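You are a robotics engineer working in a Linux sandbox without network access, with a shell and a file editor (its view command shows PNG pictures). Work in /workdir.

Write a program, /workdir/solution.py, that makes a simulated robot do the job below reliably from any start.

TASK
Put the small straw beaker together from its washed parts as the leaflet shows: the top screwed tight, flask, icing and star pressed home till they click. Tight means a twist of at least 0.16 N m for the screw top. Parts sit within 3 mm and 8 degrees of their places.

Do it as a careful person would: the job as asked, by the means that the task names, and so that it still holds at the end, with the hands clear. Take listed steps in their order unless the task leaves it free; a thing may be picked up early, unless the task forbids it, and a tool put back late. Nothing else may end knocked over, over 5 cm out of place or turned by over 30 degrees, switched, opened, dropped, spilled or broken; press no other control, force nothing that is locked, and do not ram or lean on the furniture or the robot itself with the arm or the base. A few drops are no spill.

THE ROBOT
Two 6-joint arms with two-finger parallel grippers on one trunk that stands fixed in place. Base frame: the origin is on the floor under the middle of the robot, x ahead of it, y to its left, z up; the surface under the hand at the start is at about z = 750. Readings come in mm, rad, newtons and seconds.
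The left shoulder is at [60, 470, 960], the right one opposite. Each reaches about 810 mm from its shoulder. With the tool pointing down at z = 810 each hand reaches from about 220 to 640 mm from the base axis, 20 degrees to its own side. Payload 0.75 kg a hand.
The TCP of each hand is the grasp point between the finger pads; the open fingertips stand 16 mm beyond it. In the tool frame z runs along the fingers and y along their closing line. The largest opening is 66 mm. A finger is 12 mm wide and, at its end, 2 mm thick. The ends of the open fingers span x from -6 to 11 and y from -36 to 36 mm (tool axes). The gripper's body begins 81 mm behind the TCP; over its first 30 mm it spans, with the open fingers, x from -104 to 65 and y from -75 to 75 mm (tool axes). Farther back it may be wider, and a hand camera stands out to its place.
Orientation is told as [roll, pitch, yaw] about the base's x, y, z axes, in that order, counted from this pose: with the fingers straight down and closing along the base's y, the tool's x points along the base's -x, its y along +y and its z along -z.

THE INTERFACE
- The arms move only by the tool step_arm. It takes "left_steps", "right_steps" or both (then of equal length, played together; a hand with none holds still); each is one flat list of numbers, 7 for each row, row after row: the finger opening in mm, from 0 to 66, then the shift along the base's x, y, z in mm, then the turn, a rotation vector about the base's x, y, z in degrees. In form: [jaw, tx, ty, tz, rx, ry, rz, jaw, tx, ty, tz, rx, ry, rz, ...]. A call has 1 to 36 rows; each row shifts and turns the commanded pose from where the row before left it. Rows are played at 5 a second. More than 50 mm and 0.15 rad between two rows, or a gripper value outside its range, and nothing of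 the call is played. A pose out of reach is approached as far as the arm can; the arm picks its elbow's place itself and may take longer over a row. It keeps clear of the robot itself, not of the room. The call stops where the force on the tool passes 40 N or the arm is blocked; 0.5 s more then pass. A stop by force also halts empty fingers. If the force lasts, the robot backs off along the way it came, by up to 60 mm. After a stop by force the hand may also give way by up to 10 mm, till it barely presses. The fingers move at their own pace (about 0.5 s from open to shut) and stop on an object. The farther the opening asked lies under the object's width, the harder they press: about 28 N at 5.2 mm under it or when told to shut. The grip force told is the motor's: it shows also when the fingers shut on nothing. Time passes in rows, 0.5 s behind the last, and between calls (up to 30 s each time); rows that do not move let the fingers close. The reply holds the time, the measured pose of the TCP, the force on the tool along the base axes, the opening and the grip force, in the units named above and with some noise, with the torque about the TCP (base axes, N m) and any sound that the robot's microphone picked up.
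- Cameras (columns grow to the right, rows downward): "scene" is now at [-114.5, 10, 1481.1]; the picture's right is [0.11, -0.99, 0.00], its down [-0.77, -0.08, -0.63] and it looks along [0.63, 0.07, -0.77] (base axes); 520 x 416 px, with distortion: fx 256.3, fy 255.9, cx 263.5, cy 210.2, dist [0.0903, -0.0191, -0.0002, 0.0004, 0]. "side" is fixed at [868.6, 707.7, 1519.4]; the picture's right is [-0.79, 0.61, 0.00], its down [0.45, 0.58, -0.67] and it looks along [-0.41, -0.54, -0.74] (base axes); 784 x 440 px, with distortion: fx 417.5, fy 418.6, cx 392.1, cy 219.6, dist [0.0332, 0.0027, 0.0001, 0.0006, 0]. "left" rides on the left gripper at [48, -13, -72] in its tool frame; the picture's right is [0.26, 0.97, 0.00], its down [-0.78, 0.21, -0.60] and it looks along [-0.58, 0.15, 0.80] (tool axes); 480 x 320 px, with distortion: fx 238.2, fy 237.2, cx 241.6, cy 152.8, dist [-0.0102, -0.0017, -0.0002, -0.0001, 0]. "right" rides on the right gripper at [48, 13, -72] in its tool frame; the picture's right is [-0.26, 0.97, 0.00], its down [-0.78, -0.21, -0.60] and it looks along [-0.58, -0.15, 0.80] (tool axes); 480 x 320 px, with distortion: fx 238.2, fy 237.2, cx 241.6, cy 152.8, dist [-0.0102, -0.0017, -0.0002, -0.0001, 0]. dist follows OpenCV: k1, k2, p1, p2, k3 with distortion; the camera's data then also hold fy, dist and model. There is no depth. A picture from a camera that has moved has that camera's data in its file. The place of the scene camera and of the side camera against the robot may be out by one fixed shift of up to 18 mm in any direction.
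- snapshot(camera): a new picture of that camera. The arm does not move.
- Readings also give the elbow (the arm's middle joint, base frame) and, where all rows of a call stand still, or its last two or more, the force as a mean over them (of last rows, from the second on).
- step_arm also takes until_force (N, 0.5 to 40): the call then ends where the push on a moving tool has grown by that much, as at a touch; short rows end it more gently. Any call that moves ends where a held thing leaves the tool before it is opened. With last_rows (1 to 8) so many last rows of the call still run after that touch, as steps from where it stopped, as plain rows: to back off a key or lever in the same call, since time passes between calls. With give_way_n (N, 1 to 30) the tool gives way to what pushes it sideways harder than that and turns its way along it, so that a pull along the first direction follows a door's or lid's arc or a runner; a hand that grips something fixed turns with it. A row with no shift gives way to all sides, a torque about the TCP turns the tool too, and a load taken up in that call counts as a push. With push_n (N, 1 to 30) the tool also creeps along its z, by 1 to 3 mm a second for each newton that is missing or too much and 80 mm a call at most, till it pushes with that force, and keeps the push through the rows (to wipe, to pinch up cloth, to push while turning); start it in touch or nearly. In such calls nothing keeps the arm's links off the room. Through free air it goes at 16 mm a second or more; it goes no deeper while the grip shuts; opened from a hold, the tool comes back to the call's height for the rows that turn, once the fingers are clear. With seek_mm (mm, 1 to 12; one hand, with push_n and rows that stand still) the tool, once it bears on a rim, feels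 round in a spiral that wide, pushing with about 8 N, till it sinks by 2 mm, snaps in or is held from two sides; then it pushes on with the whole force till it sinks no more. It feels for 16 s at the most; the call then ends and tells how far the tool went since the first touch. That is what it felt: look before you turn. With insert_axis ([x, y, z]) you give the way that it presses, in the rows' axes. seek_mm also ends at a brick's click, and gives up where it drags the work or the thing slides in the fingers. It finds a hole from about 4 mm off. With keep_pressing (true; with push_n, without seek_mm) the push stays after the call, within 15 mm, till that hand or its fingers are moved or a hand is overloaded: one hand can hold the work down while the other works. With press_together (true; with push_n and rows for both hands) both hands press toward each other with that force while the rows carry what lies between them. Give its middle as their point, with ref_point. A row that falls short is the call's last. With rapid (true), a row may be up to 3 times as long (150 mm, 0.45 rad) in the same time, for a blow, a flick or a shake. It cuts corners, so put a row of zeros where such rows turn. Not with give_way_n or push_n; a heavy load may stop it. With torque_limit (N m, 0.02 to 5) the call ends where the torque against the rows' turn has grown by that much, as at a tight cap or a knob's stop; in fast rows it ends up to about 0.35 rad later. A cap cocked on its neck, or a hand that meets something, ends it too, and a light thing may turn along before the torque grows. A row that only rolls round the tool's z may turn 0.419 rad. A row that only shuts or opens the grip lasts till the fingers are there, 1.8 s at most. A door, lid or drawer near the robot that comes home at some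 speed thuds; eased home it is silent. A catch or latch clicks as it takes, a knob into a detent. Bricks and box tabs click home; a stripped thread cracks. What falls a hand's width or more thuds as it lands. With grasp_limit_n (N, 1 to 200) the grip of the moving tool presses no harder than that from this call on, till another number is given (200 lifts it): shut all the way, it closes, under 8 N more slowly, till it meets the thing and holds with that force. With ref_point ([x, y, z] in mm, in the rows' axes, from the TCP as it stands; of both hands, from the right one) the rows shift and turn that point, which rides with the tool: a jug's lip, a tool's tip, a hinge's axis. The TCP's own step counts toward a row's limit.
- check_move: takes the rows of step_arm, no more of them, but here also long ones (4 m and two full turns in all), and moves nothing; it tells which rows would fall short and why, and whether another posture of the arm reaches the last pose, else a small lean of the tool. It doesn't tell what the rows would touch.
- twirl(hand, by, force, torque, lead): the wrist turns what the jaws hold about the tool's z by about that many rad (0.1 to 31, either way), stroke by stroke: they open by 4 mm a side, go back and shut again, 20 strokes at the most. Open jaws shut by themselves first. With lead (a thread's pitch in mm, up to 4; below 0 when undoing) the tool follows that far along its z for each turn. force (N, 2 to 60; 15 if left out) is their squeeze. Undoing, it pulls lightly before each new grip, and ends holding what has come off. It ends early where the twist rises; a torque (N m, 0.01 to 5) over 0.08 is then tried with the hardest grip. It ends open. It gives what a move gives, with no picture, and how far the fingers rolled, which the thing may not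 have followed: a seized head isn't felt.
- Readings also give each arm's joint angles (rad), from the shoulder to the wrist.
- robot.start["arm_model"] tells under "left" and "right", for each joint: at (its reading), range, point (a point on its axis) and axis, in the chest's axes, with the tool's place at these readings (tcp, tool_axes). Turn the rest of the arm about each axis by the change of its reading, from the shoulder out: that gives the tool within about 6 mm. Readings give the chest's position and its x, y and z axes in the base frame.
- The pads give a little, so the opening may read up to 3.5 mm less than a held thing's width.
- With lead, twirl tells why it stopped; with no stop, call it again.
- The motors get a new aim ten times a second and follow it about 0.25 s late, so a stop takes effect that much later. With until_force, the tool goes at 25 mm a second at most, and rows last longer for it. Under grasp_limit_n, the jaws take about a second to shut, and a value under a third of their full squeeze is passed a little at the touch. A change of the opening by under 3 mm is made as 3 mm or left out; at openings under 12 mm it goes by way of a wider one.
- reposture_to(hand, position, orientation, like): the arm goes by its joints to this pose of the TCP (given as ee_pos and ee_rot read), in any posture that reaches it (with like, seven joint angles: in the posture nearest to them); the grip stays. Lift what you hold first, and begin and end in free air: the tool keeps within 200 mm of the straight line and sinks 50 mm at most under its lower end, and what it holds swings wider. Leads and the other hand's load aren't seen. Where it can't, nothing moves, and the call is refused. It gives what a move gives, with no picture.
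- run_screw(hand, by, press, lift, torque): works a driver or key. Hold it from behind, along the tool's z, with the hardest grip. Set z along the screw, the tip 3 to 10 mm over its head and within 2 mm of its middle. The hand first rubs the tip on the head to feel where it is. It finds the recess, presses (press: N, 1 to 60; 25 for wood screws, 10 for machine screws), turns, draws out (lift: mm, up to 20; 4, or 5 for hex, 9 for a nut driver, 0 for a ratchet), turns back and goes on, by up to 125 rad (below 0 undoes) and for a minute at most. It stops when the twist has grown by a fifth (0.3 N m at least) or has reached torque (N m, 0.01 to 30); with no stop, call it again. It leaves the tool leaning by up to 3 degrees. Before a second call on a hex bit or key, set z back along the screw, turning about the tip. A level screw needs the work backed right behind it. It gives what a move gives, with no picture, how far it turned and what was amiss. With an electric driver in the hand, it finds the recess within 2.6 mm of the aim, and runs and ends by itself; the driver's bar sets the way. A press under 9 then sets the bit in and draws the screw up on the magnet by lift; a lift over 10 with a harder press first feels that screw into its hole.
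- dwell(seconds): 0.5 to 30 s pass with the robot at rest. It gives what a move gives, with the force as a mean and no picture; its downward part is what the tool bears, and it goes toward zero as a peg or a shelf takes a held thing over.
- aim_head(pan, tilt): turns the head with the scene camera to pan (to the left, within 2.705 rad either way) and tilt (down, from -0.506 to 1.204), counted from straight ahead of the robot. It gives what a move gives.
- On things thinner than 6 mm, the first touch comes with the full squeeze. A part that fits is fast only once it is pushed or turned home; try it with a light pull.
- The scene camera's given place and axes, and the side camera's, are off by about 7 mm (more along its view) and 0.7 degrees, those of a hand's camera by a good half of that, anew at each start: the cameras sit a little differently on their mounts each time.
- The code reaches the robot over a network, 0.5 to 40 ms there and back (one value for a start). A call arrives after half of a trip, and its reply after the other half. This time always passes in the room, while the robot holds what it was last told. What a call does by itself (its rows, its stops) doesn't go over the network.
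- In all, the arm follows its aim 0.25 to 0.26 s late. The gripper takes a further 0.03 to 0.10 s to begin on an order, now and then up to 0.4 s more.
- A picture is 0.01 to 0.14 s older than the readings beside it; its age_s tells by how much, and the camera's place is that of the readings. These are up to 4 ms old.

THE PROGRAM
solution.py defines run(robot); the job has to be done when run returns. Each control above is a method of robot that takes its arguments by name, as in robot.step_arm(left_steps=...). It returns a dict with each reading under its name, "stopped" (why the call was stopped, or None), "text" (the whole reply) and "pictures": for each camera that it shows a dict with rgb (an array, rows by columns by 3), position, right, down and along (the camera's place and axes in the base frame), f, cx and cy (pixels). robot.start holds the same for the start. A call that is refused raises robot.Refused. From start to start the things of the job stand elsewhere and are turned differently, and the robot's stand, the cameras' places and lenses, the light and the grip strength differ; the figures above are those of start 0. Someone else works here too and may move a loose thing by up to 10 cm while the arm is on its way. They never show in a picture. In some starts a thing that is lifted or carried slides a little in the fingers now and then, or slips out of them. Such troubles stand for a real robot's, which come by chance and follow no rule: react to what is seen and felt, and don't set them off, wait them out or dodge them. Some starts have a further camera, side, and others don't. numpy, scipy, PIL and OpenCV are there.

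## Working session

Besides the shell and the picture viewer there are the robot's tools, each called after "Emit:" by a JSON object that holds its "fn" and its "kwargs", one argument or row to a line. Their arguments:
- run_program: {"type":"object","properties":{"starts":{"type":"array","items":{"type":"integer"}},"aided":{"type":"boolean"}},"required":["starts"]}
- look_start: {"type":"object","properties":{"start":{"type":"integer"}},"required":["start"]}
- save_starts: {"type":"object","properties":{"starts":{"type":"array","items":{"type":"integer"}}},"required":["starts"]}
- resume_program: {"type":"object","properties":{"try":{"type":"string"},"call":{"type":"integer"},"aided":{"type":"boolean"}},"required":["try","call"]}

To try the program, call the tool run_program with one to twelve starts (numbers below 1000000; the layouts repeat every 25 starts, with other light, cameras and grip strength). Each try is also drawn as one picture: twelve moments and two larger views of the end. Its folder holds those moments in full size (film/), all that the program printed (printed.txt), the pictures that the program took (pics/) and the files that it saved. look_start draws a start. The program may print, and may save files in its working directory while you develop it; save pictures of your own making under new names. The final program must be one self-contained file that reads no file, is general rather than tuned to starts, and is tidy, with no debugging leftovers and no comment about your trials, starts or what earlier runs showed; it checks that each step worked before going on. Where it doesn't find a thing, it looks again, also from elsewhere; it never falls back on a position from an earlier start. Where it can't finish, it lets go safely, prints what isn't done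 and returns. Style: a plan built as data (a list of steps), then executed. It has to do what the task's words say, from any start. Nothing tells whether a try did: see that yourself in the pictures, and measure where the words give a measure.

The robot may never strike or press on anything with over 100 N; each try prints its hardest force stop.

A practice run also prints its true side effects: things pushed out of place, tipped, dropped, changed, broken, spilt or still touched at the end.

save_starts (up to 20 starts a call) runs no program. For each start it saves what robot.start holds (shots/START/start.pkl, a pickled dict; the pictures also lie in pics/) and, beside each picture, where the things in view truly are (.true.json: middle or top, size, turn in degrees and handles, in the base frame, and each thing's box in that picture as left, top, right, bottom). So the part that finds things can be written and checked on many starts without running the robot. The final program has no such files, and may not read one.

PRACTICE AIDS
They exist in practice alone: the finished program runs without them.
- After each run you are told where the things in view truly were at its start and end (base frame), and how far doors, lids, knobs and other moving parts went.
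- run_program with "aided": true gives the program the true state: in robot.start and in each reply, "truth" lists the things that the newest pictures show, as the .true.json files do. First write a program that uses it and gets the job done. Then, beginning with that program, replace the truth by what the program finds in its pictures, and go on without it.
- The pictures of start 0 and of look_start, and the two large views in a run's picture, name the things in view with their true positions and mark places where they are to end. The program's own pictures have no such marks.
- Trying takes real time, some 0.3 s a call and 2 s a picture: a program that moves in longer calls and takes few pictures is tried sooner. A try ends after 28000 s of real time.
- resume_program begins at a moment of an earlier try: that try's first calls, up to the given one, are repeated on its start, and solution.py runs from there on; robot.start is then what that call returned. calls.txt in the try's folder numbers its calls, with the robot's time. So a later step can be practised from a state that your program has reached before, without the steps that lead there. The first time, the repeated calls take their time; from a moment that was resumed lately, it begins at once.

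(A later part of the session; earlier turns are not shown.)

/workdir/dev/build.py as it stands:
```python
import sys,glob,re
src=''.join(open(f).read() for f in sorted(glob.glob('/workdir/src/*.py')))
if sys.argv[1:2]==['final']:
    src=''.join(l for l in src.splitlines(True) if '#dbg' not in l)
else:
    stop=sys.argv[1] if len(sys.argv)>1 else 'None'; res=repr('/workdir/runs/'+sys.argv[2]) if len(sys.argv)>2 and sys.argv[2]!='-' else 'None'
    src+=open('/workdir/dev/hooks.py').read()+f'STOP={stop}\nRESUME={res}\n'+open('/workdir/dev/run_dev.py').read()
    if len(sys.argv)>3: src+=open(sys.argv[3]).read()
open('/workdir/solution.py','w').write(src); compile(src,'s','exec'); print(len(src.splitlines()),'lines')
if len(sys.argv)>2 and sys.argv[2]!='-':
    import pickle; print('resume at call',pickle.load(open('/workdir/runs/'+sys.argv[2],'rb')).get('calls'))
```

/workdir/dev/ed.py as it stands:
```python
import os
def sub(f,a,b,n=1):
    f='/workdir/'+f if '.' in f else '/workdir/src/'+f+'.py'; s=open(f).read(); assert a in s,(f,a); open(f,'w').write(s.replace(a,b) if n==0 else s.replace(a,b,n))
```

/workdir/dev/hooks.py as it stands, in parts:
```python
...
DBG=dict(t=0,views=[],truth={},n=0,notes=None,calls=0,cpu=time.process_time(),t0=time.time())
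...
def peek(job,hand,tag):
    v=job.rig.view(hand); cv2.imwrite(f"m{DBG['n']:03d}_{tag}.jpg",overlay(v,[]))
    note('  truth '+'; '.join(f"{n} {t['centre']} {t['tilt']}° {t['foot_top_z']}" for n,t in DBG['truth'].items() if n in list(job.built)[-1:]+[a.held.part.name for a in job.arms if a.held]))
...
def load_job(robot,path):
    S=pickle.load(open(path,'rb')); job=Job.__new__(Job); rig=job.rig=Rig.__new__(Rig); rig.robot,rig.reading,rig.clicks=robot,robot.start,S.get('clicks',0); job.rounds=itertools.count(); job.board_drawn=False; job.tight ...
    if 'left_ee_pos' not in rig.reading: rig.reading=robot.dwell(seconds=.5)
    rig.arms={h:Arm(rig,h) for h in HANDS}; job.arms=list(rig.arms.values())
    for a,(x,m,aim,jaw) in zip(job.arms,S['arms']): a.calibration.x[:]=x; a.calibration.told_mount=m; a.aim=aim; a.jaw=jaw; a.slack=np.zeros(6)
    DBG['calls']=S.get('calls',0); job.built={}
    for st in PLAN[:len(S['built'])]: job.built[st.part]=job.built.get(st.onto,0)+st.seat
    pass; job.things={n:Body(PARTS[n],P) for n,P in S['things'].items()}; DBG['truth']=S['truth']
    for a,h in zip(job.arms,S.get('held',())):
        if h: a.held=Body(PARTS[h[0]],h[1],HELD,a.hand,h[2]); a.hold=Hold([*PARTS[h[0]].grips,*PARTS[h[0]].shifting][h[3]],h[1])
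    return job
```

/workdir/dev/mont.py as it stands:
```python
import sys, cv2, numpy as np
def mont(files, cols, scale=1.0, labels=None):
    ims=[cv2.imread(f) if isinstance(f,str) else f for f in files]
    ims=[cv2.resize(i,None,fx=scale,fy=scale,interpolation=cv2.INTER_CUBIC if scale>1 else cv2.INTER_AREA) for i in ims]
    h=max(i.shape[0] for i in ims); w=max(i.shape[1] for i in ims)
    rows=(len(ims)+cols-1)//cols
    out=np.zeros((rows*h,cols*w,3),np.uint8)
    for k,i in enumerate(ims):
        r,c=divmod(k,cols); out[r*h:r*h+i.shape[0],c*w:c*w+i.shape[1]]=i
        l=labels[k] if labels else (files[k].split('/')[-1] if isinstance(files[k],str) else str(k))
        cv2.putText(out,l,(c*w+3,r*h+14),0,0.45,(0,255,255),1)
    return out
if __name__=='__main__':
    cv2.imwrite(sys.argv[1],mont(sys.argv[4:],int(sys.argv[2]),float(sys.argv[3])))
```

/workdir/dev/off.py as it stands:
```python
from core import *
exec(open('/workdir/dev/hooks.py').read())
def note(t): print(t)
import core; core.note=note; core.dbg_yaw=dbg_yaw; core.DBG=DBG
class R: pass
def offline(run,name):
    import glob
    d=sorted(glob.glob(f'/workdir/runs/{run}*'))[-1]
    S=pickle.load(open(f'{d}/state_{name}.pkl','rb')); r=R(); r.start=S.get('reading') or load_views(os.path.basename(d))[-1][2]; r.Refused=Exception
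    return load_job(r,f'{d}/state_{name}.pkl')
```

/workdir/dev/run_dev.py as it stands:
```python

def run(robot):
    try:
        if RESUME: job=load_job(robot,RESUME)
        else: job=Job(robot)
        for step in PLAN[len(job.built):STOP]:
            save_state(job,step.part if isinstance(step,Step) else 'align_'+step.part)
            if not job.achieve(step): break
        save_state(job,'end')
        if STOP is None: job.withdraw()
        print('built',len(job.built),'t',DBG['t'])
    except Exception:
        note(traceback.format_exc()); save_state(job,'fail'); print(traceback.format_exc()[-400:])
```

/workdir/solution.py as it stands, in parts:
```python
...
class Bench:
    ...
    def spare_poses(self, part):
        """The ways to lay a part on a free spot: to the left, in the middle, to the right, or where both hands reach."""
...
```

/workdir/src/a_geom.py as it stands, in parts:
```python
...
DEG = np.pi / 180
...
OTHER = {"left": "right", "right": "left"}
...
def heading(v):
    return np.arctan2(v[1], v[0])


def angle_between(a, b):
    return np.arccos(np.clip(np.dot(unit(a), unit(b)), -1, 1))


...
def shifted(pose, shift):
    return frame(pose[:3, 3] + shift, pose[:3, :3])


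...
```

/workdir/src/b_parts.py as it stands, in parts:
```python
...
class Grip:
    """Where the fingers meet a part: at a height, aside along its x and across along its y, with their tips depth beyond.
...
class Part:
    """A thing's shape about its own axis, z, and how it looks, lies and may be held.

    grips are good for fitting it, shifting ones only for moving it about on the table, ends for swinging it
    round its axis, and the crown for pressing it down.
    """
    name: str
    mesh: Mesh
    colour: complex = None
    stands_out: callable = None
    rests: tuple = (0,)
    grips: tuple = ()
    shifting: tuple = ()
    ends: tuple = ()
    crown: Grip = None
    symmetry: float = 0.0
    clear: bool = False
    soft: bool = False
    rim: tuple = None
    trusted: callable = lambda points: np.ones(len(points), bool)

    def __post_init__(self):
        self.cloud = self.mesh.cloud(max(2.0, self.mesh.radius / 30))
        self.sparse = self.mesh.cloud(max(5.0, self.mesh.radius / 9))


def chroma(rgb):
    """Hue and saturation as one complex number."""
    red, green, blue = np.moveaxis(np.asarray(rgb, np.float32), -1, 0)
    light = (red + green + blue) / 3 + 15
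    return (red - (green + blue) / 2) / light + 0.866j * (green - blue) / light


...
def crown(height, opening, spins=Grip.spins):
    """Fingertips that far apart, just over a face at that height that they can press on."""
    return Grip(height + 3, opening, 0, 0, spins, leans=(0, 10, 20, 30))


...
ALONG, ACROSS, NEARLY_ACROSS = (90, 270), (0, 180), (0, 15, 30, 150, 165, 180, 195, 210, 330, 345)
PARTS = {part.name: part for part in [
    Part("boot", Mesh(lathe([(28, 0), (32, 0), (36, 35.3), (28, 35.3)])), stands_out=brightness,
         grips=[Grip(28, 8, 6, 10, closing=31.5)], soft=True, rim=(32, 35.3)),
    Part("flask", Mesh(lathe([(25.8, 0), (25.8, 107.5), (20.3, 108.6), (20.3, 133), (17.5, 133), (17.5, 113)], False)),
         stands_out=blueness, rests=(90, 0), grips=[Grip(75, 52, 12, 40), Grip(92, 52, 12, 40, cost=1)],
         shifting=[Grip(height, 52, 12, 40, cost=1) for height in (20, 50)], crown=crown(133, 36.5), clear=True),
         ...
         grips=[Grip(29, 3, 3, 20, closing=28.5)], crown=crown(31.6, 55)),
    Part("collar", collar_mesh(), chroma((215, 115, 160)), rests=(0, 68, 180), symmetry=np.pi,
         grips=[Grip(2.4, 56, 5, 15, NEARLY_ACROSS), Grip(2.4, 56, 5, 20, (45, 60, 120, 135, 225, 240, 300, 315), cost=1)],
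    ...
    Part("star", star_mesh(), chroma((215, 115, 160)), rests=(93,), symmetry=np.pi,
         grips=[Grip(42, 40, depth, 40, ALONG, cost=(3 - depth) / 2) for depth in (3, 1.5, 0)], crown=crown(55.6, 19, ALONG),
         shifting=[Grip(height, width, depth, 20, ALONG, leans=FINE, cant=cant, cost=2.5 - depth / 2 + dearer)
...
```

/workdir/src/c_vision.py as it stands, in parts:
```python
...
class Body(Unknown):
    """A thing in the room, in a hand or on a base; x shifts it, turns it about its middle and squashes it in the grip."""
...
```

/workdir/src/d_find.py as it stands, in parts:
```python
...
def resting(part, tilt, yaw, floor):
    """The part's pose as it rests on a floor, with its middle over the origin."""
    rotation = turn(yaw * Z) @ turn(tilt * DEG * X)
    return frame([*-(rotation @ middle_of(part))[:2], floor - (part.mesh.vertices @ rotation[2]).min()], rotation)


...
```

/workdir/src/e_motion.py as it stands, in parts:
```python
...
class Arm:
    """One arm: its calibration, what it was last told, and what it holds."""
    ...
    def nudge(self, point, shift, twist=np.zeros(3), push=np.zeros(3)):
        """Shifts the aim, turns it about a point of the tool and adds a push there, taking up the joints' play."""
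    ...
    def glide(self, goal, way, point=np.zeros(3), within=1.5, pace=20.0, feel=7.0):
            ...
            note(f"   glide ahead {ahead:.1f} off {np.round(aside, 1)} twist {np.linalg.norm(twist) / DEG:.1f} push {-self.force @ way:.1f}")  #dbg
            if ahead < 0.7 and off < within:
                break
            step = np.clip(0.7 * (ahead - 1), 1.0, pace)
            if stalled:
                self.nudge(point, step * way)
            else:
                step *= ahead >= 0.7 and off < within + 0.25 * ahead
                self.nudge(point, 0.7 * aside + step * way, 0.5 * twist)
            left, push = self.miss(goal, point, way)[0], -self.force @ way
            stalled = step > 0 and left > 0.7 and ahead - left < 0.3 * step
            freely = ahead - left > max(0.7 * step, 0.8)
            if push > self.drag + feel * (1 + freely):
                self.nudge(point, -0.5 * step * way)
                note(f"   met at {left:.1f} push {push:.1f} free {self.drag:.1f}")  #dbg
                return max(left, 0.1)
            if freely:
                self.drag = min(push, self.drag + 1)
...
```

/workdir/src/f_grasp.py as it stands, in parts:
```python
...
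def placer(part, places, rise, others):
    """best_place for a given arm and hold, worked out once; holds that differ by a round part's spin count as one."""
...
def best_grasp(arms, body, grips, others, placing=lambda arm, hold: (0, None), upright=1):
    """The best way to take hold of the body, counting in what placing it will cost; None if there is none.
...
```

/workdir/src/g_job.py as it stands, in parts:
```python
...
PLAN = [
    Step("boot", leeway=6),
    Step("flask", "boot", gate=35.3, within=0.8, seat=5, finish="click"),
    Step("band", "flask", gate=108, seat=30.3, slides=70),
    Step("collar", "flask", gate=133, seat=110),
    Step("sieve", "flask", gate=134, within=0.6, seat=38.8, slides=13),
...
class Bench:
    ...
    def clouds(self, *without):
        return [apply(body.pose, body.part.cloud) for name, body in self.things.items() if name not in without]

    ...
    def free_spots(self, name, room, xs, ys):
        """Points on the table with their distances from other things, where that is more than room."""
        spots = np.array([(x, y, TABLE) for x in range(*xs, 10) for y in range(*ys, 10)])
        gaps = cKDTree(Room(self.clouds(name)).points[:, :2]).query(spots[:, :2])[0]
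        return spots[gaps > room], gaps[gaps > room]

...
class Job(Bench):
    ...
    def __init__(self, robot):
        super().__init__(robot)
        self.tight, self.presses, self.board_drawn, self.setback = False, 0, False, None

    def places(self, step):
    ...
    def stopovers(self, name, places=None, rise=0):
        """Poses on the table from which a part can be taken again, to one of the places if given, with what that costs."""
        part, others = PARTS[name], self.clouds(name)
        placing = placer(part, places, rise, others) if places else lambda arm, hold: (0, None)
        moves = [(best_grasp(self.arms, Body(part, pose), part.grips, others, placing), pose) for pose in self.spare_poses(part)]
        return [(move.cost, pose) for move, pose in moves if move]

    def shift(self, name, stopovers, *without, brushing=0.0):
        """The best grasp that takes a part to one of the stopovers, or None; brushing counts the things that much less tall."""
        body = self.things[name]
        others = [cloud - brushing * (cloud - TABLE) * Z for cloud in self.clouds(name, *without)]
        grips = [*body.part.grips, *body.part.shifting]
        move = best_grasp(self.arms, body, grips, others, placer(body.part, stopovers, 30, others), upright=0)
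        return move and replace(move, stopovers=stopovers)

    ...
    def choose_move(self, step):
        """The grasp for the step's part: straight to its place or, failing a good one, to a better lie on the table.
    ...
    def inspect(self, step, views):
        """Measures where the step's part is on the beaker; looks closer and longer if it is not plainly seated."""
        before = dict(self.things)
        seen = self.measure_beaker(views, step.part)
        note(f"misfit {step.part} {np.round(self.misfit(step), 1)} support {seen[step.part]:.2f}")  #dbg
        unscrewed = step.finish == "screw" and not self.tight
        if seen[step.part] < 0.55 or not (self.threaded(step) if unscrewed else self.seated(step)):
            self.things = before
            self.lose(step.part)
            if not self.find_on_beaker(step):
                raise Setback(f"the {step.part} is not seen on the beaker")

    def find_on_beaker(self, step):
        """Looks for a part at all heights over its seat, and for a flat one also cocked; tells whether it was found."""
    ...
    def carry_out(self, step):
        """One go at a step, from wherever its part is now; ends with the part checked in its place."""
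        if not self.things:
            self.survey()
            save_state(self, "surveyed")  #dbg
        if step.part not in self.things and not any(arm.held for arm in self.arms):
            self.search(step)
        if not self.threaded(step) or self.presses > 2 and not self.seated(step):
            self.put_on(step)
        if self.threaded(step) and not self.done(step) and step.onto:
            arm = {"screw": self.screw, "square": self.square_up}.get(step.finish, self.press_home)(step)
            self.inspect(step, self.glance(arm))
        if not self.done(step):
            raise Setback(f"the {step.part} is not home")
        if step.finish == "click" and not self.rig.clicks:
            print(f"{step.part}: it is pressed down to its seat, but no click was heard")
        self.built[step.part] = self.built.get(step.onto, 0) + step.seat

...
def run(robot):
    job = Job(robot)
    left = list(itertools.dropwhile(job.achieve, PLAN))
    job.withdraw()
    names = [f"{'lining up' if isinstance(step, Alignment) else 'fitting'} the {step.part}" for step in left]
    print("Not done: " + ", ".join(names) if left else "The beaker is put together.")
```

```bash
cd /workdir/dev; cat > t15.py <<'EOF'
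from off import *
import time,collections
job=offline('072_start478','end')
job.things['collar']=Body(PARTS['collar'],job.last_seen['collar'])
step=PLAN[3]; t=time.time()
places,rise=job.places(step)
so=job.stopovers('collar',places,rise); print(len(so),time.time()-t)
for c,p in so: print(round(c,1),p[:3,3].round(),round(angle_between(p[:3,2],Z)/DEG),round(heading(p[:,0])/DEG),end=' | ')
print(); print(job.shift('collar',so),time.time()-t)
body=job.things['collar']; others=job.clouds('collar')
print(best_grasp(job.arms,body,body.part.shifting,others,upright=0).cost)
EOF
python t15.py
```

```text
90 68.21253371238708
1.3 [ 389. -300.  808.] 0 0 | 1.3 [ 390. -300.  808.] 0 30 | 1.4 [ 390. -301.  808.] 0 60 | 1.4 [ 390. -301.  808.] 0 90 | 1.4 [ 390. -300.  808.] 0 120 | 1.3 [ 391. -300.  808.] 0 150 | 1.3 [ 391. -300.  808.] 0 180 | 1.3 [ 390. -300.  808.] 0 -150 | 1.4 [ 390. -299.  808.] 0 -120 | 1.4 [ 390. -299.  808.] 0 -90 | 1.4 [ 390. -300.  808.] 0 -60 | 1.3 [ 389. -300.  808.] 0 -30 | 5.4 [ 389. -312.  776.] 68 0 | 5.4 [ 396. -311.  776.] 68 30 | 5.5 [ 400. -307.  776.] 68 60 | 5.9 [ 402. -301.  776.] 68 90 | 6.1 [ 401. -294.  776.] 68 120 | 5.8 [ 397. -290.  776.] 68 150 | 5.4 [ 391. -288.  776.] 68 180 | 5.4 [ 384. -289.  776.] 68 -150 | 5.8 [ 380. -293.  776.] 68 -120 | 6.1 [ 378. -299.  776.] 68 -90 | 6.6 [ 379. -306.  776.] 68 -60 | 5.7 [ 383. -310.  776.] 68 -30 | 1.1 [409. 170. 808.] 0 0 | 1.1 [410. 170. 808.] 0 30 | 1.2 [410. 169. 808.] 0 60 | 1.2 [410. 169. 808.] 0 90 | 1.1 [410. 170. 808.] 0 120 | 1.1 [411. 170. 808.] 0 150 | 1.1 [411. 170. 808.] 0 180 | 1.1 [410. 170. 808.] 0 -150 | 1.2 [410. 171. 808.] 0 -120 | 1.2 [410. 171. 808.] 0 -90 | 1.1 [410. 170. 808.] 0 -60 | 1.1 [409. 170. 808.] 0 -30 | 11.0 [416. 159. 776.] 68 30 | 7.0 [422. 169. 776.] 68 90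 | 5.7 [421. 176. 776.] 68 120 | 5.4 [417. 180. 776.] 68 150 | 5.5 [411. 182. 776.] 68 180 | 5.8 [404. 181. 776.] 68 -150 | 6.3 [400. 177. 776.] 68 -120 | 6.2 [398. 171. 776.] 68 -90 | 12.4 [403. 160. 776.] 68 -30 | 1.1 [399. 280. 808.] 0 0 | 1.1 [400. 280. 808.] 0 30 | 1.1 [400. 279. 808.] 0 60 | 1.2 [400. 279. 808.] 0 90 | 1.1 [400. 280. 808.] 0 120 | 1.1 [401. 280. 808.] 0 150 | 1.1 [401. 280. 808.] 0 180 | 1.1 [400. 280. 808.] 0 -150 | 1.1 [400. 281. 808.] 0 -120 | 1.2 [400. 281. 808.] 0 -90 | 1.1 [400. 280. 808.] 0 -60 | 1.1 [399. 280. 808.] 0 -30 | 5.4 [399. 268. 776.] 68 0 | 6.0 [406. 269. 776.] 68 30 | 6.4 [410. 273. 776.] 68 60 | 5.9 [412. 279. 776.] 68 90 | 8.7 [411. 286. 776.] 68 120 | 5.8 [407. 290. 776.] 68 150 | 5.4 [401. 292. 776.] 68 180 | 5.7 [394. 291. 776.] 68 -150 | 6.6 [390. 287. 776.] 68 -120 | 6.1 [388. 281. 776.] 68 -90 | 5.4 [389. 274. 776.] 68 -60 | 5.9 [393. 270. 776.] 68 -30 | 1.5 [469.  40. 808.] 0 0 | 1.6 [470.  40. 808.] 0 30 | 1.7 [470.  39. 808.] 0 60 | 1.6 [470.  39. 808.] 0 90 | 1.5 [470.  40. 808.] 0 120 | 1.5 [471.  40. 808.] 0 150 | 1.5 [471.  40. 808.] 0 180 | 1.6 [470.  40. 808.] 0 -150 | 1.7 [470.  41. 808.] 0 -120 | 1.6 [470.  41. 808.] 0 -90 | 1.5 [470.  40. 808.] 0 -60 | 1.5 [469.  40. 808.] 0 -30 | 6.4 [469.  28. 776.] 68 0 | 8.2 [476.  29. 776.] 68 30 | 9.4 [481.  46. 776.] 68 120 | 6.0 [477.  50. 776.] 68 150 | 5.8 [471.  52. 776.] 68 180 | 5.9 [464.  51. 776.] 68 -150 | 11.4 [460.  47. 776.] 68 -120 | 8.8 [459.  34. 776.] 68 -60 | 6.3 [463.  30. 776.] 68 -30 | 
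None 72.93935775756836
2.4780056926166187
```

```bash
cd /workdir; for r in 063_start436 063_start440 072_start475; do grep "== seal" -A400 runs/$r/notes.txt | awk '/ m[0-9]+ .*seal at/{b=""} /glide|met at|attempt/{b=b"\n"$0} /seal attempt/{print b; exit}' | cut -c1-130; done; echo; echo "overshoot stats of glides (min ahead per glide)"; cat runs/063_start4*/notes.txt runs/072*/notes.txt | awk '/== [a-z_]+ call/{s=$3} /glide ahead/{if($4<-2) c[s]++; n[s]++} END{for(k in n) print k, n[k], c[k]+0}'
```

```text
506    glide ahead 9.9 off [ 5.2 -0.6  0. ] twist 1.0 push 0.7
508    glide ahead 11.9 off [ 2.4 -1.8  0. ] twist 0.0 push -1.1
508    glide ahead 5.9 off [-0.3 -0.6  0. ] twist 0.0 push 0.2
509    glide ahead 2.5 off [0.  0.3 0. ] twist 0.0 push 1.1
510    glide ahead 1.0 off [-0.5  0.3  0. ] twist 0.0 push 1.3
510    glide ahead -0.5 off [ 1.1 -0.   0. ] twist 0.0 push 1.2
511    glide ahead -2.2 off [1.3 0.4 0. ] twist 0.0 push 0.4
512    glide ahead -1.8 off [-0.3  0.7  0. ] twist 0.7 push 0.7
513    glide ahead -1.1 off [-2.3 -0.1  0. ] twist 0.0 push 0.8
513    glide ahead -3.6 off [-2.1  0.8  0. ] twist 0.0 push -0.3
514    glide ahead -3.5 off [-1.8  0.8  0. ] twist 0.0 push -0.8
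515    glide ahead -3.5 off [-0.2  0.2  0. ] twist 0.0 push -0.2
515    glide ahead -0.5 off [-0.2  0.2  0. ] twist 0.0 push -0.2
515  seal attempt: -0.5 of 0.0 left; [-0.2  0.2  0. ]

540    glide ahead 14.4 off [ 1.4 -0.9  0. ] twist 2.8 push -0.4
544    glide ahead 9.9 off [-0.  -2.2  0. ] twist 1.0 push 0.6
545    glide ahead 4.2 off [-0.6 -0.1  0. ] twist 0.0 push 1.9
546    glide ahead 1.7 off [-0.2  0.1  0. ] twist 0.0 push 1.1
546    glide ahead 0.6 off [-0.5 -0.1  0. ] twist 0.0 push 1.4
547    glide ahead -0.1 off [0.7 0.7 0. ] twist 0.0 push 0.9
548    glide ahead -0.7 off [0.6 0.2 0. ] twist 0.0 push -0.9
549    glide ahead -1.0 off [0.8 0.3 0. ] twist 0.0 push 0.2
549    glide ahead -1.9 off [ 0.6 -0.5  0. ] twist 0.0 push -0.6
550    glide ahead -1.8 off [ 0.5 -0.6  0. ] twist 0.0 push -0.4
551    glide ahead -2.1 off [ 1.  -0.2  0. ] twist 0.0 push -0.8
551    glide ahead -2.0 off [0.4 0.4 0. ] twist 0.8 push -0.4
552    glide ahead -1.8 off [-0.6  0.5  0. ] twist 0.0 push -1.2
553    glide ahead -1.6 off [-1.   0.2  0. ] twist 0.0 push 0.5
554    glide ahead -1.2 off [-1.9 -0.6  0. ] twist 0.0 push -0.8
554    glide ahead -3.5 off [0.1 0.1 0. ] twist 0.0 push -0.8
554    glide ahead 0.0 off [0.1 0.1 0. ] twist 0.0 push -0.8
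554  seal attempt: 0.0 of 0.5 left; [0.1 0.1 0. ]

519    glide ahead 11.0 off [ 0.9 -1.4  0. ] twist 0.0 push 0.4
521    glide ahead 8.0 off [ 0.8 -2.3  0. ] twist 0.0 push 1.3
521    glide ahead 3.4 off [-0.2 -0.6  0. ] twist 0.0 push 1.0
522    glide ahead 1.3 off [-0.8  0.4  0. ] twist 0.0 push 0.4
523    glide ahead -1.4 off [-0.3  2.   0. ] twist 0.0 push 1.2
524    glide ahead -0.9 off [-0.7  1.1  0. ] twist 0.0 push -0.2
524    glide ahead -0.6 off [-0.8  0.3  0. ] twist 0.0 push 0.6
525    glide ahead -0.5 off [-0.8  0.2  0. ] twist 0.0 push 0.0
526    glide ahead -0.5 off [ 0.6 -0.6  0. ] twist 0.0 push -1.0
526    glide ahead -0.5 off [ 0.8 -0.4  0. ] twist 0.0 push -0.5
527    glide ahead -0.7 off [ 1.4 -0.2  0. ] twist 0.0 push 0.2
528    glide ahead 0.7 off [ 0.4 -1.1  0. ] twist 0.0 push 1.4
529    glide ahead 0.9 off [ 0.2 -1.3  0. ] twist 0.0 push -0.5
529    glide ahead 0.9 off [ 0.  -0.9  0. ] twist 0.0 push -1.0
530    glide ahead 0.7 off [-0.4 -0.1  0. ] twist 0.0 push -0.1
531    glide ahead -0.9 off [-0.7  0.2  0. ] twist 0.0 push -0.5
532    glide ahead -1.3 off [-0.6  0.4  0. ] twist 0.0 push -0.7
532    glide ahead -1.4 off [-0.8  0.6  0. ] twist 0.0 push -0.1
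533    glide ahead -1.6 off [-0.8  0.7  0. ] twist 0.0 push 0.1
534    glide ahead -1.7 off [-0.8  0.8  0. ] twist 0.0 push 0.0
534    glide ahead -1.7 off [-0.7  0.9  0. ] twist 0.0 push 0.4
535    glide ahead -1.4 off [ 0.9 -0.3  0. ] twist 0.0 push -0.5
536    glide ahead -1.3 off [ 0.9 -0.4  0. ] twist 0.0 push 0.2
537    glide ahead -1.2 off [ 1.1 -0.5  0. ] twist 0.0 push 0.4
537    glide ahead -1.2 off [ 1.  -0.5  0. ] twist 0.0 push 1.0
538    glide ahead -0.6 off [ 0.1 -0.5  0. ] twist 0.0 push -0.3
539    glide ahead -0.6 off [-0.1 -0.4  0. ] twist 0.0 push -1.0
539    glide ahead 3.0 off [-0.1 -0.4  0. ] twist 0.0 push -1.0
540    glide ahead 2.2 off [-0.9  0.7  0. ] twist 0.0 push 0.1
540    glide ahead 2.4 off [-1.6  0.   0. ] twist 0.0 push 1.4
541    glide ahead 1.7 off [-1.4  0.3  0. ] twist 0.0 push 1.5
542    glide ahead 1.0 off [-0.8  0.8  0. ] twist 0.0 push -0.3
542    glide ahead 1.0 off [0.3 0.8 0. ] twist 0.0 push -0.7
543    glide ahead -0.2 off [ 0.6 -0.1  0. ] twist 0.0 push 0.2
543  seal attempt: -0.2 of 0.6 left; [ 0.6 -0.1  0. ]

overshoot stats of glides (min ahead per glide)
star 976 6
sieve 1143 29
align_collar 168 0
align_loop 38 2
straw 1153 15
flask 951 5
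loop 784 11
icing 722 19
top 2354 33
seal 1162 22
band 762 24
surveyed 494 3
collar 941 17
```

```bash
cd /workdir; for f in runs/*/notes.txt; do awk -v r=$f '/== [a-z_]+ call/{s=$3; m=0} /misfit/{m=1} m&&/ press 3 left/{print r, s} m&&/heard: snap/{print r, s, "SNAP"}' $f; done | uniq -c | tail -30; grep -n "rests" src/*.py | grep -v "^src/b_parts"; grep -n "def resting" -A12 src/*.py
```

```text
      1 runs/040_start105/notes.txt band
      1 runs/042_start107/notes.txt flask
      1 runs/042_start107/notes.txt flask SNAP
      1 runs/054_start218/notes.txt flask
      1 runs/054_start218/notes.txt flask SNAP
      1 runs/054_start225/notes.txt flask
      1 runs/054_start225/notes.txt flask SNAP
      5 runs/059_start237/notes.txt loop
      1 runs/059_start241/notes.txt band
      1 runs/059_start242/notes.txt flask
      1 runs/059_start242/notes.txt flask SNAP
      3 runs/062_start404/notes.txt collar
      1 runs/063_start404/notes.txt collar
src/d_find.py:45:    """The part's pose as it rests on a floor, with its middle over the origin."""
src/d_find.py:52:    height = apply(resting(part, part.rests[0], 0, floor), [0, 0, part.rim[1]] if part.rim else middle_of(part))[2]
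src/d_find.py:115:        guesses = sorted((guess for floor in floors for guess in likely_poses(evidence, part, spot, floor, part.rests)),
src/g_job.py:351:                for tilt in part.rests for yaw in range(0, 360, 30)]
src/d_find.py:44:def resting(part, tilt, yaw, floor):
src/d_find.py-45-    """The part's pose as it rests on a floor, with its middle over the origin."""
src/d_find.py-46-    rotation = turn(yaw * Z) @ turn(tilt * DEG * X)
src/d_find.py-47-    return frame([*-(rotation @ middle_of(part))[:2], floor - (part.mesh.vertices @ rotation[2]).min()], rotation)
src/d_find.py-48-
src/d_find.py-49-
src/d_find.py-50-def likely_spots(evidence, part, area, floor, count):
src/d_find.py-51-    """The points of the area over which the pictures show the most of the part's looks."""
src/d_find.py-52-    height = apply(resting(part, part.rests[0], 0, floor), [0, 0, part.rim[1]] if part.rim else middle_of(part))[2]
src/d_find.py-53-    grid = np.stack(np.meshgrid(*(np.arange(low, high, 4.0) for low, high in zip(*area)), height), -1)[:, :, 0]
src/d_find.py-54-    total = sum(each.at(grid) for each in evidence)
src/d_find.py-55-    if part.rim:
src/d_find.py-56-        off = np.hypot(*np.mgrid[-14:15, -14:15]) * 4 - part.rim[0]
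```

```bash
cd /workdir/dev; cat > e1.py <<'EOF'
from ed import sub
sub('e_motion','''                self.nudge(point, 0.7 * aside + step * way, 0.5 * twist)
''','''                overshoot = max(-ahead - 0.5, 0)
                self.nudge(point, 0.7 * (aside - overshoot * way) + step * way, 0.5 * twist)
''')
sub('b_parts','''crown=crown(55.6, 19, ALONG)''','''crown=crown(57.5, 0, ACROSS)''')
sub('b_parts','''    round its axis, and the crown for pressing it down.
''','''    round its axis, and the crown for pressing it down. It lies at one of the tilts in rests, and tips into
    one of them if it is let go at a tilt in perches.
''')
sub('b_parts','''    rests: tuple = (0,)
''','''    rests: tuple = (0,)
    perches: tuple = ()
''')
sub('b_parts','''rests=(0, 68, 180), symmetry=np.pi,''','''rests=(0, 68, 180), perches=(88,), symmetry=np.pi,''')
sub('g_job','''                for tilt in part.rests for yaw in range(0, 360, 30)]''','''                for tilt in part.rests + part.perches for yaw in range(0, 360, 30)]''')
sub('g_job','''        if step.finish == "click" and not self.rig.clicks:
            print(f"{step.part}: it is pressed down to its seat, but no click was heard")
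''','''        if step.finish == "click" and not self.rig.clicks:
            self.silent.append(step.part)
''')
sub('g_job','''        self.tight, self.presses, self.board_drawn, self.setback = False, 0, False, None
''','''        self.tight, self.presses, self.board_drawn, self.setback, self.silent = False, 0, False, None, []
''')
sub('g_job','''    names = [f"{'lining up' if isinstance(step, Alignment) else 'fitting'} the {step.part}" for step in left]
''','''    names = [f"making the {name} click" for name in job.silent]
    names += [f"{'lining up' if isinstance(step, Alignment) else 'fitting'} the {step.part}" for step in left]
''')
sub('g_job','''    print("Not done: " + ", ".join(names) if left else''','''    print("Not done: " + ", ".join(names) if names else''')
sub('g_job','''is not seen on the beaker")

    def find_on_beaker''','''is not seen in its place")

    def find_on_beaker''')
sub('dev/hooks.py','job.board_drawn=False;','job.board_drawn=False; job.silent=[];')
sub('dev/run_dev.py',"print('built',len(job.built),","print('built',len(job.built),'silent',job.silent,")
EOF
python e1.py; cat > x_res.py <<'EOF'

_press=Arm.press
def _skip(self,goal,point,force):
    if self.held is not None and self.held.part.name in ('star','icing'): return note('skipped press')
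    peek(DBG['job'],OTHER[self.hand],'crown')
    _press(self,goal,point,force)
    peek(DBG['job'],OTHER[self.hand],'crown')
Arm.press=_skip
_load=load_job
def load_job(r,p):
    DBG['job']=_load(r,p); return DBG['job']
EOF
cd ..; python dev/build.py 11 063_start436/state_loop.pkl dev/x_res.py; cat dev/core.py | head; cat > dev/t16.py <<'EOF'
from off import *
import time,sys
core.note=lambda t:None
order=[s.part for s in PLAN[:11]]
for name,tilt in [(n,t) for n in sys.argv[1:] for t in PARTS[n].rests]:
    if tilt==0 and name in('collar','sieve','top','band','icing'): continue
    job=offline('072_start477',name); step=PLAN[order.index(name)]
    spots,gaps=job.free_spots(name,70,(330,520),(-300,400)); k=np.argmax(gaps)
    for yaw in (20,130):
        job.things[name]=Body(PARTS[name],shifted(resting(PARTS[name],tilt,yaw*DEG,0),spots[k])); t=time.time()
        try:
            m=job.choose_move(step); print(name,tilt,yaw,spots[k],'cost',round(m.cost,1),m.part.name,'lean',m.hold.lean,'to tilt',round(angle_between(m.place[:3,2],Z)/DEG),'direct' if not m.stopovers else '',round(time.time()-t),flush=True)
        except Exception as e: print(name,tilt,yaw,spots[k],'FAIL',repr(e)[:80],round(time.time()-t),flush=True)
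EOF
cd dev; (python t16.py collar icing > /tmp/t16a.txt 2>&1 &) ; (python t16.py top sieve band flask > /tmp/t16b.txt 2>&1 &)
```

```text
2585 lines
resume at call 975
import os,glob
os.environ.setdefault('OMP_NUM_THREADS','1'); os.environ.setdefault('OPENBLAS_NUM_THREADS','1')
for _f in sorted(glob.glob('/workdir/src/*.py')): exec(compile(open(_f).read(),_f,'exec'))
import pickle
np.set_printoptions(precision=2,suppress=True,linewidth=170)
def posture_of(o,h): return Posture(frame(o[h+'_ee_pos'],Rotation.from_euler('xyz',o[h+'_ee_rot']).as_matrix()@TOOL_DOWN),np.delete(o[h+'_joint angles'],2),o[h+'_width'])
def views_of(L,cals,first=None):
    V=[];prev=first
    for tag,o in L:
        if 'left_ee_pos' in o: prev=o
```

Emit:
{"fn": "resume_program", "kwargs": {
  "try": "063_start436",
  "call": 975,
  "aided": true
}}

```text
start 436: the program ran to its end; ended at 1301 s after 292 calls; force stops 0; side effects: none; picture: runs/073_start436/film.png
truly, at the start (base frame, mm): striped boot middle [430.0, 114.0, 767.0], turned 22.0 degrees; grip band middle [283.0, 301.0, 766.0], turned -19.0 degrees; handle collar middle [336.0, -18.0, 782.0], turned 36.0 degrees; fruit sieve middle [693.0, 484.0, 801.0], turned -149.0 degrees; seal ring middle [441.0, -13.0, 774.0], turned -104.0 degrees; straw middle [478.0, -217.0, 828.0], turned -104.0 degrees; carrying loop middle [419.0, -104.0, 774.0], turned -104.0 degrees; small flask middle [592.0, 257.0, 776.0], turned 24.0 degrees; screw top middle [527.0, 442.0, 770.0], turned -139.0 degrees; icing dome middle [397.0, 327.0, 759.0], turned -132.0 degrees; small star cap middle [701.0, -221.0, 757.0], turned -30.0 degrees; drying board middle [457.0, -114.0, 791.0], turned -104.0 degrees
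truly, at the end (base frame, mm): striped boot middle [300.0, 75.0, 767.0], turned -14.0 degrees; grip band middle [299.0, 74.0, 801.0], turned -7.0 degrees; handle collar middle [300.0, 75.0, 837.0], turned -62.0 degrees; fruit sieve middle [300.0, 75.0, 845.0], turned 156.0 degrees; seal ring middle [300.0, 75.0, 894.0], turned -84.0 degrees; straw middle [300.0, 75.0, 875.0], turned -114.0 degrees; carrying loop middle [277.0, 74.0, 903.0], turned -176.0 degrees; small flask middle [300.0, 75.0, 822.0], turned -138.0 degrees; screw top middle [300.0, 75.0, 893.0], turned 160.0 degrees; icing dome middle [300.0, 75.0, 915.0], turned -165.0 degrees; small star cap middle [300.0, 75.0, 953.0], turned 180.0 degrees; drying board middle [452.0, -112.0, 791.0], turned -102.0 degrees
built 11 silent [] t 1300.5
```

```bash
cd /workdir; grep -E "==|pick|attempt|press|heard|misfit|SETBACK|skipped" runs/073_start436/notes.txt | cut -c1-140; cat /tmp/t16a.txt /tmp/t16b.txt; pgrep -fa t16; ls runs/073_start436/*crown*; python dev/mont.py view/a.png 2 0.8 runs/073_start436/*crown*
```

```text
0 == loop call 975 cpu 1 real 1973
0 pick loop right cost 8.1 direct True lean 30 open 54 tool z [ 0.1   0.49 -0.86] q [ 38.  32. 108.  46.  23. -83.]
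1048  loop attempt: 8.1 of 11.6 left; [ 0.5 -0.5  0. ]
1054  hop attempt 0: 0.0
1060 misfit loop [0.5 0.9 0.6] support 0.91
1060 == icing call 1040 cpu 7 real 2065
1060 pick icing left cost 2.4 direct True lean 0 open 66.0 tool z [ 0.  0. -1.] q [ 23.  25. 117.   1.  37.   5.]
1129  icing attempt: 20.7 of 25.0 left; [ 0.3 -0.2  0. ]
1134  hop attempt 0: 2.0
1134 skipped press
1141 misfit icing [0.6 0.2 0.4] support 0.90
1160    press 3 left 0.5 off [-0.3  0.9  0. ] force [ 0.4 -0.3 13.2]
1160    press 6 left 0.6 off [-0.4  1.1  0. ] force [-0.4 -0.8 12.7]
1161    press 9 left 0.6 off [ 0.  -0.1  0. ] force [ 1.5 -1.9 15.5]
1162    press 12 left 0.5 off [-0.2  0.   0. ] force [ 1.4 -1.4 16.1]
1163    press 15 left 0.4 off [ 0.1 -0.5  0. ] force [-0.2 -1.1 18.3]
1163   >> heard: snap
1163    press 18 left -0.8 off [-0.1  0.   0. ] force [ 1.5 -2.  19. ]
1171 misfit icing [-0.5  0.5  0.4] support 0.91
1171 == star call 1133 cpu 35 real 2248
1171 pick star right cost 8.1 direct True lean 50 open 64 tool z [ 0.34  0.59 -0.73] q [ 12.  64.  51.  44.  43. 102.]
1256  star attempt: 15.7 of 20.0 left; [ 0.9 -0.2  0. ]
1266  hop attempt 0: 1.0
1266 skipped press
1272 misfit star [-1.5  0.7  2.9] support 0.67
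1292    press 3 left 0.5 off [-0.7  0.7  0. ] force [ 2.2 -1.8 10.6]
1293    press 6 left 0.4 off [-0.6  0.3  0. ] force [ 1.2 -0.4 10.5]
1294   >> heard: snap
1294    press 9 left -0.6 off [ 0.2 -0.7  0. ] force [-0.2  0.8 10.5]
1300 misfit star [-2.3  2.   4.9] support 0.83
1300 == end call 1267 cpu 47 real 2456
collar 68 20 [330. 290. 750.] cost 5.7 collar lean 30 to tilt 0 direct 0
collar 68 130 [330. 290. 750.] cost 5.1 collar lean -50 to tilt 0  69
collar 180 20 [330. 290. 750.] cost 21.9 collar lean -110 to tilt 88  70
collar 180 130 [330. 290. 750.] cost 13.5 collar lean 130 to tilt 88  72
icing 180 20 [330. 350. 750.] FAIL Setback('no hand can take the icing to its place') 707
icing 180 130 [330. 350. 750.] FAIL Setback('no hand can take the icing to its place') 707
top 90 20 [330. 310. 750.] cost 2.3 top lean 40 to tilt 0 direct 0
top 90 130 [330. 310. 750.] cost 2.3 top lean 40 to tilt 0 direct 0
top 155 20 [330. 310. 750.] cost 8.9 top lean -90 to tilt 0 direct 1
top 155 130 [330. 310. 750.] cost 8.1 top lean -90 to tilt 0 direct 1
sieve 87 20 [330. 380. 750.] cost 2.5 sieve lean 50 to tilt 0 direct 0
sieve 87 130 [330. 380. 750.] cost 2.1 sieve lean 40 to tilt 0 direct 0
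sieve 180 20 [330. 380. 750.] cost 6.1 sieve lean 130 to tilt 87  132
sieve 180 130 [330. 380. 750.] cost 6.1 sieve lean 130 to tilt 87  135
band 90 20 [330. 290. 750.] FAIL Setback('no hand can take the band to its place') 112
band 90 130 [330. 290. 750.] FAIL Setback('no hand can take the band to its place') 265
flask 90 20 [330. 290. 750.] cost 2.8 flask lean 50 to tilt 0 direct 1
flask 90 130 [330. 290. 750.] cost 4.3 flask lean -60 to tilt 0 direct 1
flask 0 20 [330. 290. 750.] cost 0.9 flask lean 0 to tilt 0 direct 2
flask 0 130 [330. 290. 750.] cost 0.9 flask lean 0 to tilt 0 direct 2
runs/073_start436/m017_crown.jpg
runs/073_start436/m018_crown.jpg
runs/073_start436/m030_crown.jpg
runs/073_start436/m031_crown.jpg
```

View /workdir/view/a.png

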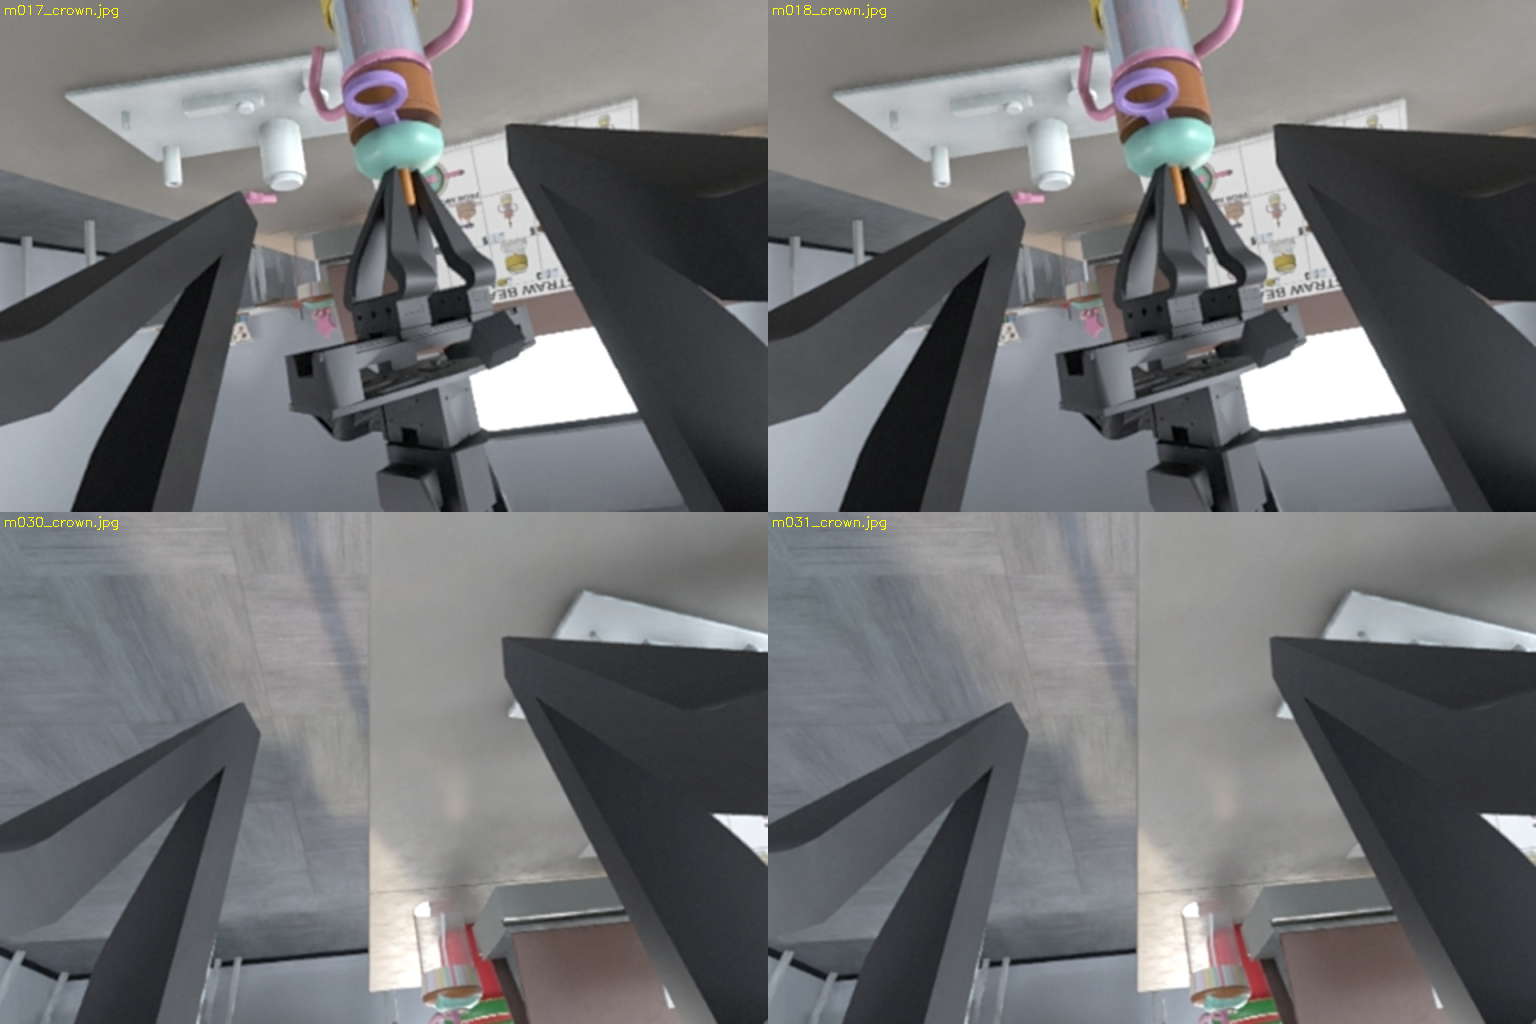

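```bash
cd /workdir/dev; cat > e1.py <<'EOF'
from ed import sub
sub('b_parts','''grips=[Grip(29, 3, 3, 20, closing=28.5)], crown=crown(31.6, 55)),''','''grips=[Grip(29, 3, 3, 20, closing=28.5)], shifting=[Grip(15.8, 60, 6, 4, cost=4)], crown=crown(31.6, 55)),''')
sub('b_parts','''chroma((110, 190, 175)), rests=(0, 180), symmetry''','''chroma((110, 190, 175)), rests=(0, 180), perches=(70,), symmetry''')
EOF
python e1.py; (timeout 200 python t16.py icing > /tmp/t16a.txt 2>&1 &) ; timeout 200 python t16.py band; sleep 1; while pgrep -f t16.py >/dev/null; do sleep 2; done; cat /tmp/t16a.txt
```

```text
band 90 20 [330. 290. 750.] cost 7.5 band lean 60 to tilt 0  114
```

```bash
cd /workdir/dev; cat > t17.py <<'EOF'
from off import *
import time,sys
core.note=lambda t:None
job=offline('072_start477','icing'); part=PARTS['icing']
job.things['icing']=Body(part,shifted(resting(part,180,20*DEG,0),np.array([400,300,750.])))
for tilt in (70,75):
    t=time.time()
    so=[(0,shifted(resting(part,tilt,y*DEG,0),np.array([400,280,750.]))) for y in range(0,360,30)]
    m=job.shift('icing',so); print(tilt,m and (round(m.cost,1),m.hold.lean,m.hold.grip.depth),round(time.time()-t),flush=True)
    places,rise=job.places(PLAN[9]); others=job.clouds('icing')
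    n=best_grasp(job.arms,Body(part,so[0][1]),part.grips,others,placer(part,places,rise,others)); print(' next',n and n.cost,flush=True)
EOF
timeout 100 python t17.py
```

```text
70 (np.float64(4.0), -120, 3.5) 7
 next 1.4481899377448904
75 (np.float64(2.5), 140, 3.5) 5
 next 1.7128092883663175
```

```bash
cd /workdir/dev; cat > e1.py <<'EOF'
from ed import sub
sub('g_job','''        """The ways to lay a part on a free spot: to the left, in the middle, to the right, or where both hands reach."""''',
'''        """Ways to lay a part on a free spot, with costs: to the left, in the middle, to the right, or where both hands reach."""''')
sub('g_job','''        return [shifted(resting(part, tilt, yaw * DEG, 0), spots[k]) for k in {cost.argmin() for cost in costs if len(cost)}
                for tilt in part.rests + part.perches for yaw in range(0, 360, 30)]''',
'''        return [(8 * (tilt in part.perches), shifted(resting(part, tilt, yaw * DEG, 0), spots[k]))
                for k in {cost.argmin() for cost in costs if len(cost)}
                for tilt in part.rests + part.perches for yaw in range(0, 360, 30)]''')
sub('g_job','''        moves = [(best_grasp(self.arms, Body(part, pose), part.grips, others, placing), pose) for pose in self.spare_poses(part)]
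        return [(move.cost, pose) for move, pose in moves if move]''',
'''        return [(cost + move.cost, pose) for cost, pose in self.spare_poses(part)
                if (move := best_grasp(self.arms, Body(part, pose), part.grips, others, placing))]''')
sub('g_job','''[(0, pose) for pose in self.spare_poses(arm.held.part)]''','''self.spare_poses(arm.held.part)''')
EOF
python e1.py; grep -n "spare_poses" ../src/*.py; cat > t18.py <<'EOF'
from off import *
import time
job=offline('072_start478','end')
job.things['collar']=Body(PARTS['collar'],job.last_seen['collar'])
t=time.time(); m=job.choose_move(PLAN[3]); print(m.cost,m.part.name,m.arm.hand,m.hold.lean,round(angle_between(m.place[:3,2],Z)/DEG),time.time()-t)
EOF
timeout 170 python t18.py; cd ..; python dev/build.py final; python dev/tidy.py; cp -r src dev/bak/src_074; cp solution.py dev/bak/solution_074.py; tail -9 solution.py
```

```text
../src/g_job.py:341:    def spare_poses(self, part):
../src/g_job.py:399:        return [(cost + move.cost, pose) for cost, pose in self.spare_poses(part)
../src/g_job.py:591:            place = self.choose_place(arm, self.spare_poses(arm.held.part), 30, -12)
21.044695451154 collar right 130 88 92.18691563606262
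2451 lines
once: ['run', '__post_init__']
undefined: set()
long []
dbg []


def run(robot):
    job = Job(robot)
    left = list(itertools.dropwhile(job.achieve, PLAN))
    job.withdraw()
    names = [f"making the {name} click" for name in job.silent]
    names += [f"{'lining up' if isinstance(step, Alignment) else 'fitting'} the {step.part}" for step in left]
    print("Not done: " + ", ".join(names) if names else "The beaker is put together.")
```

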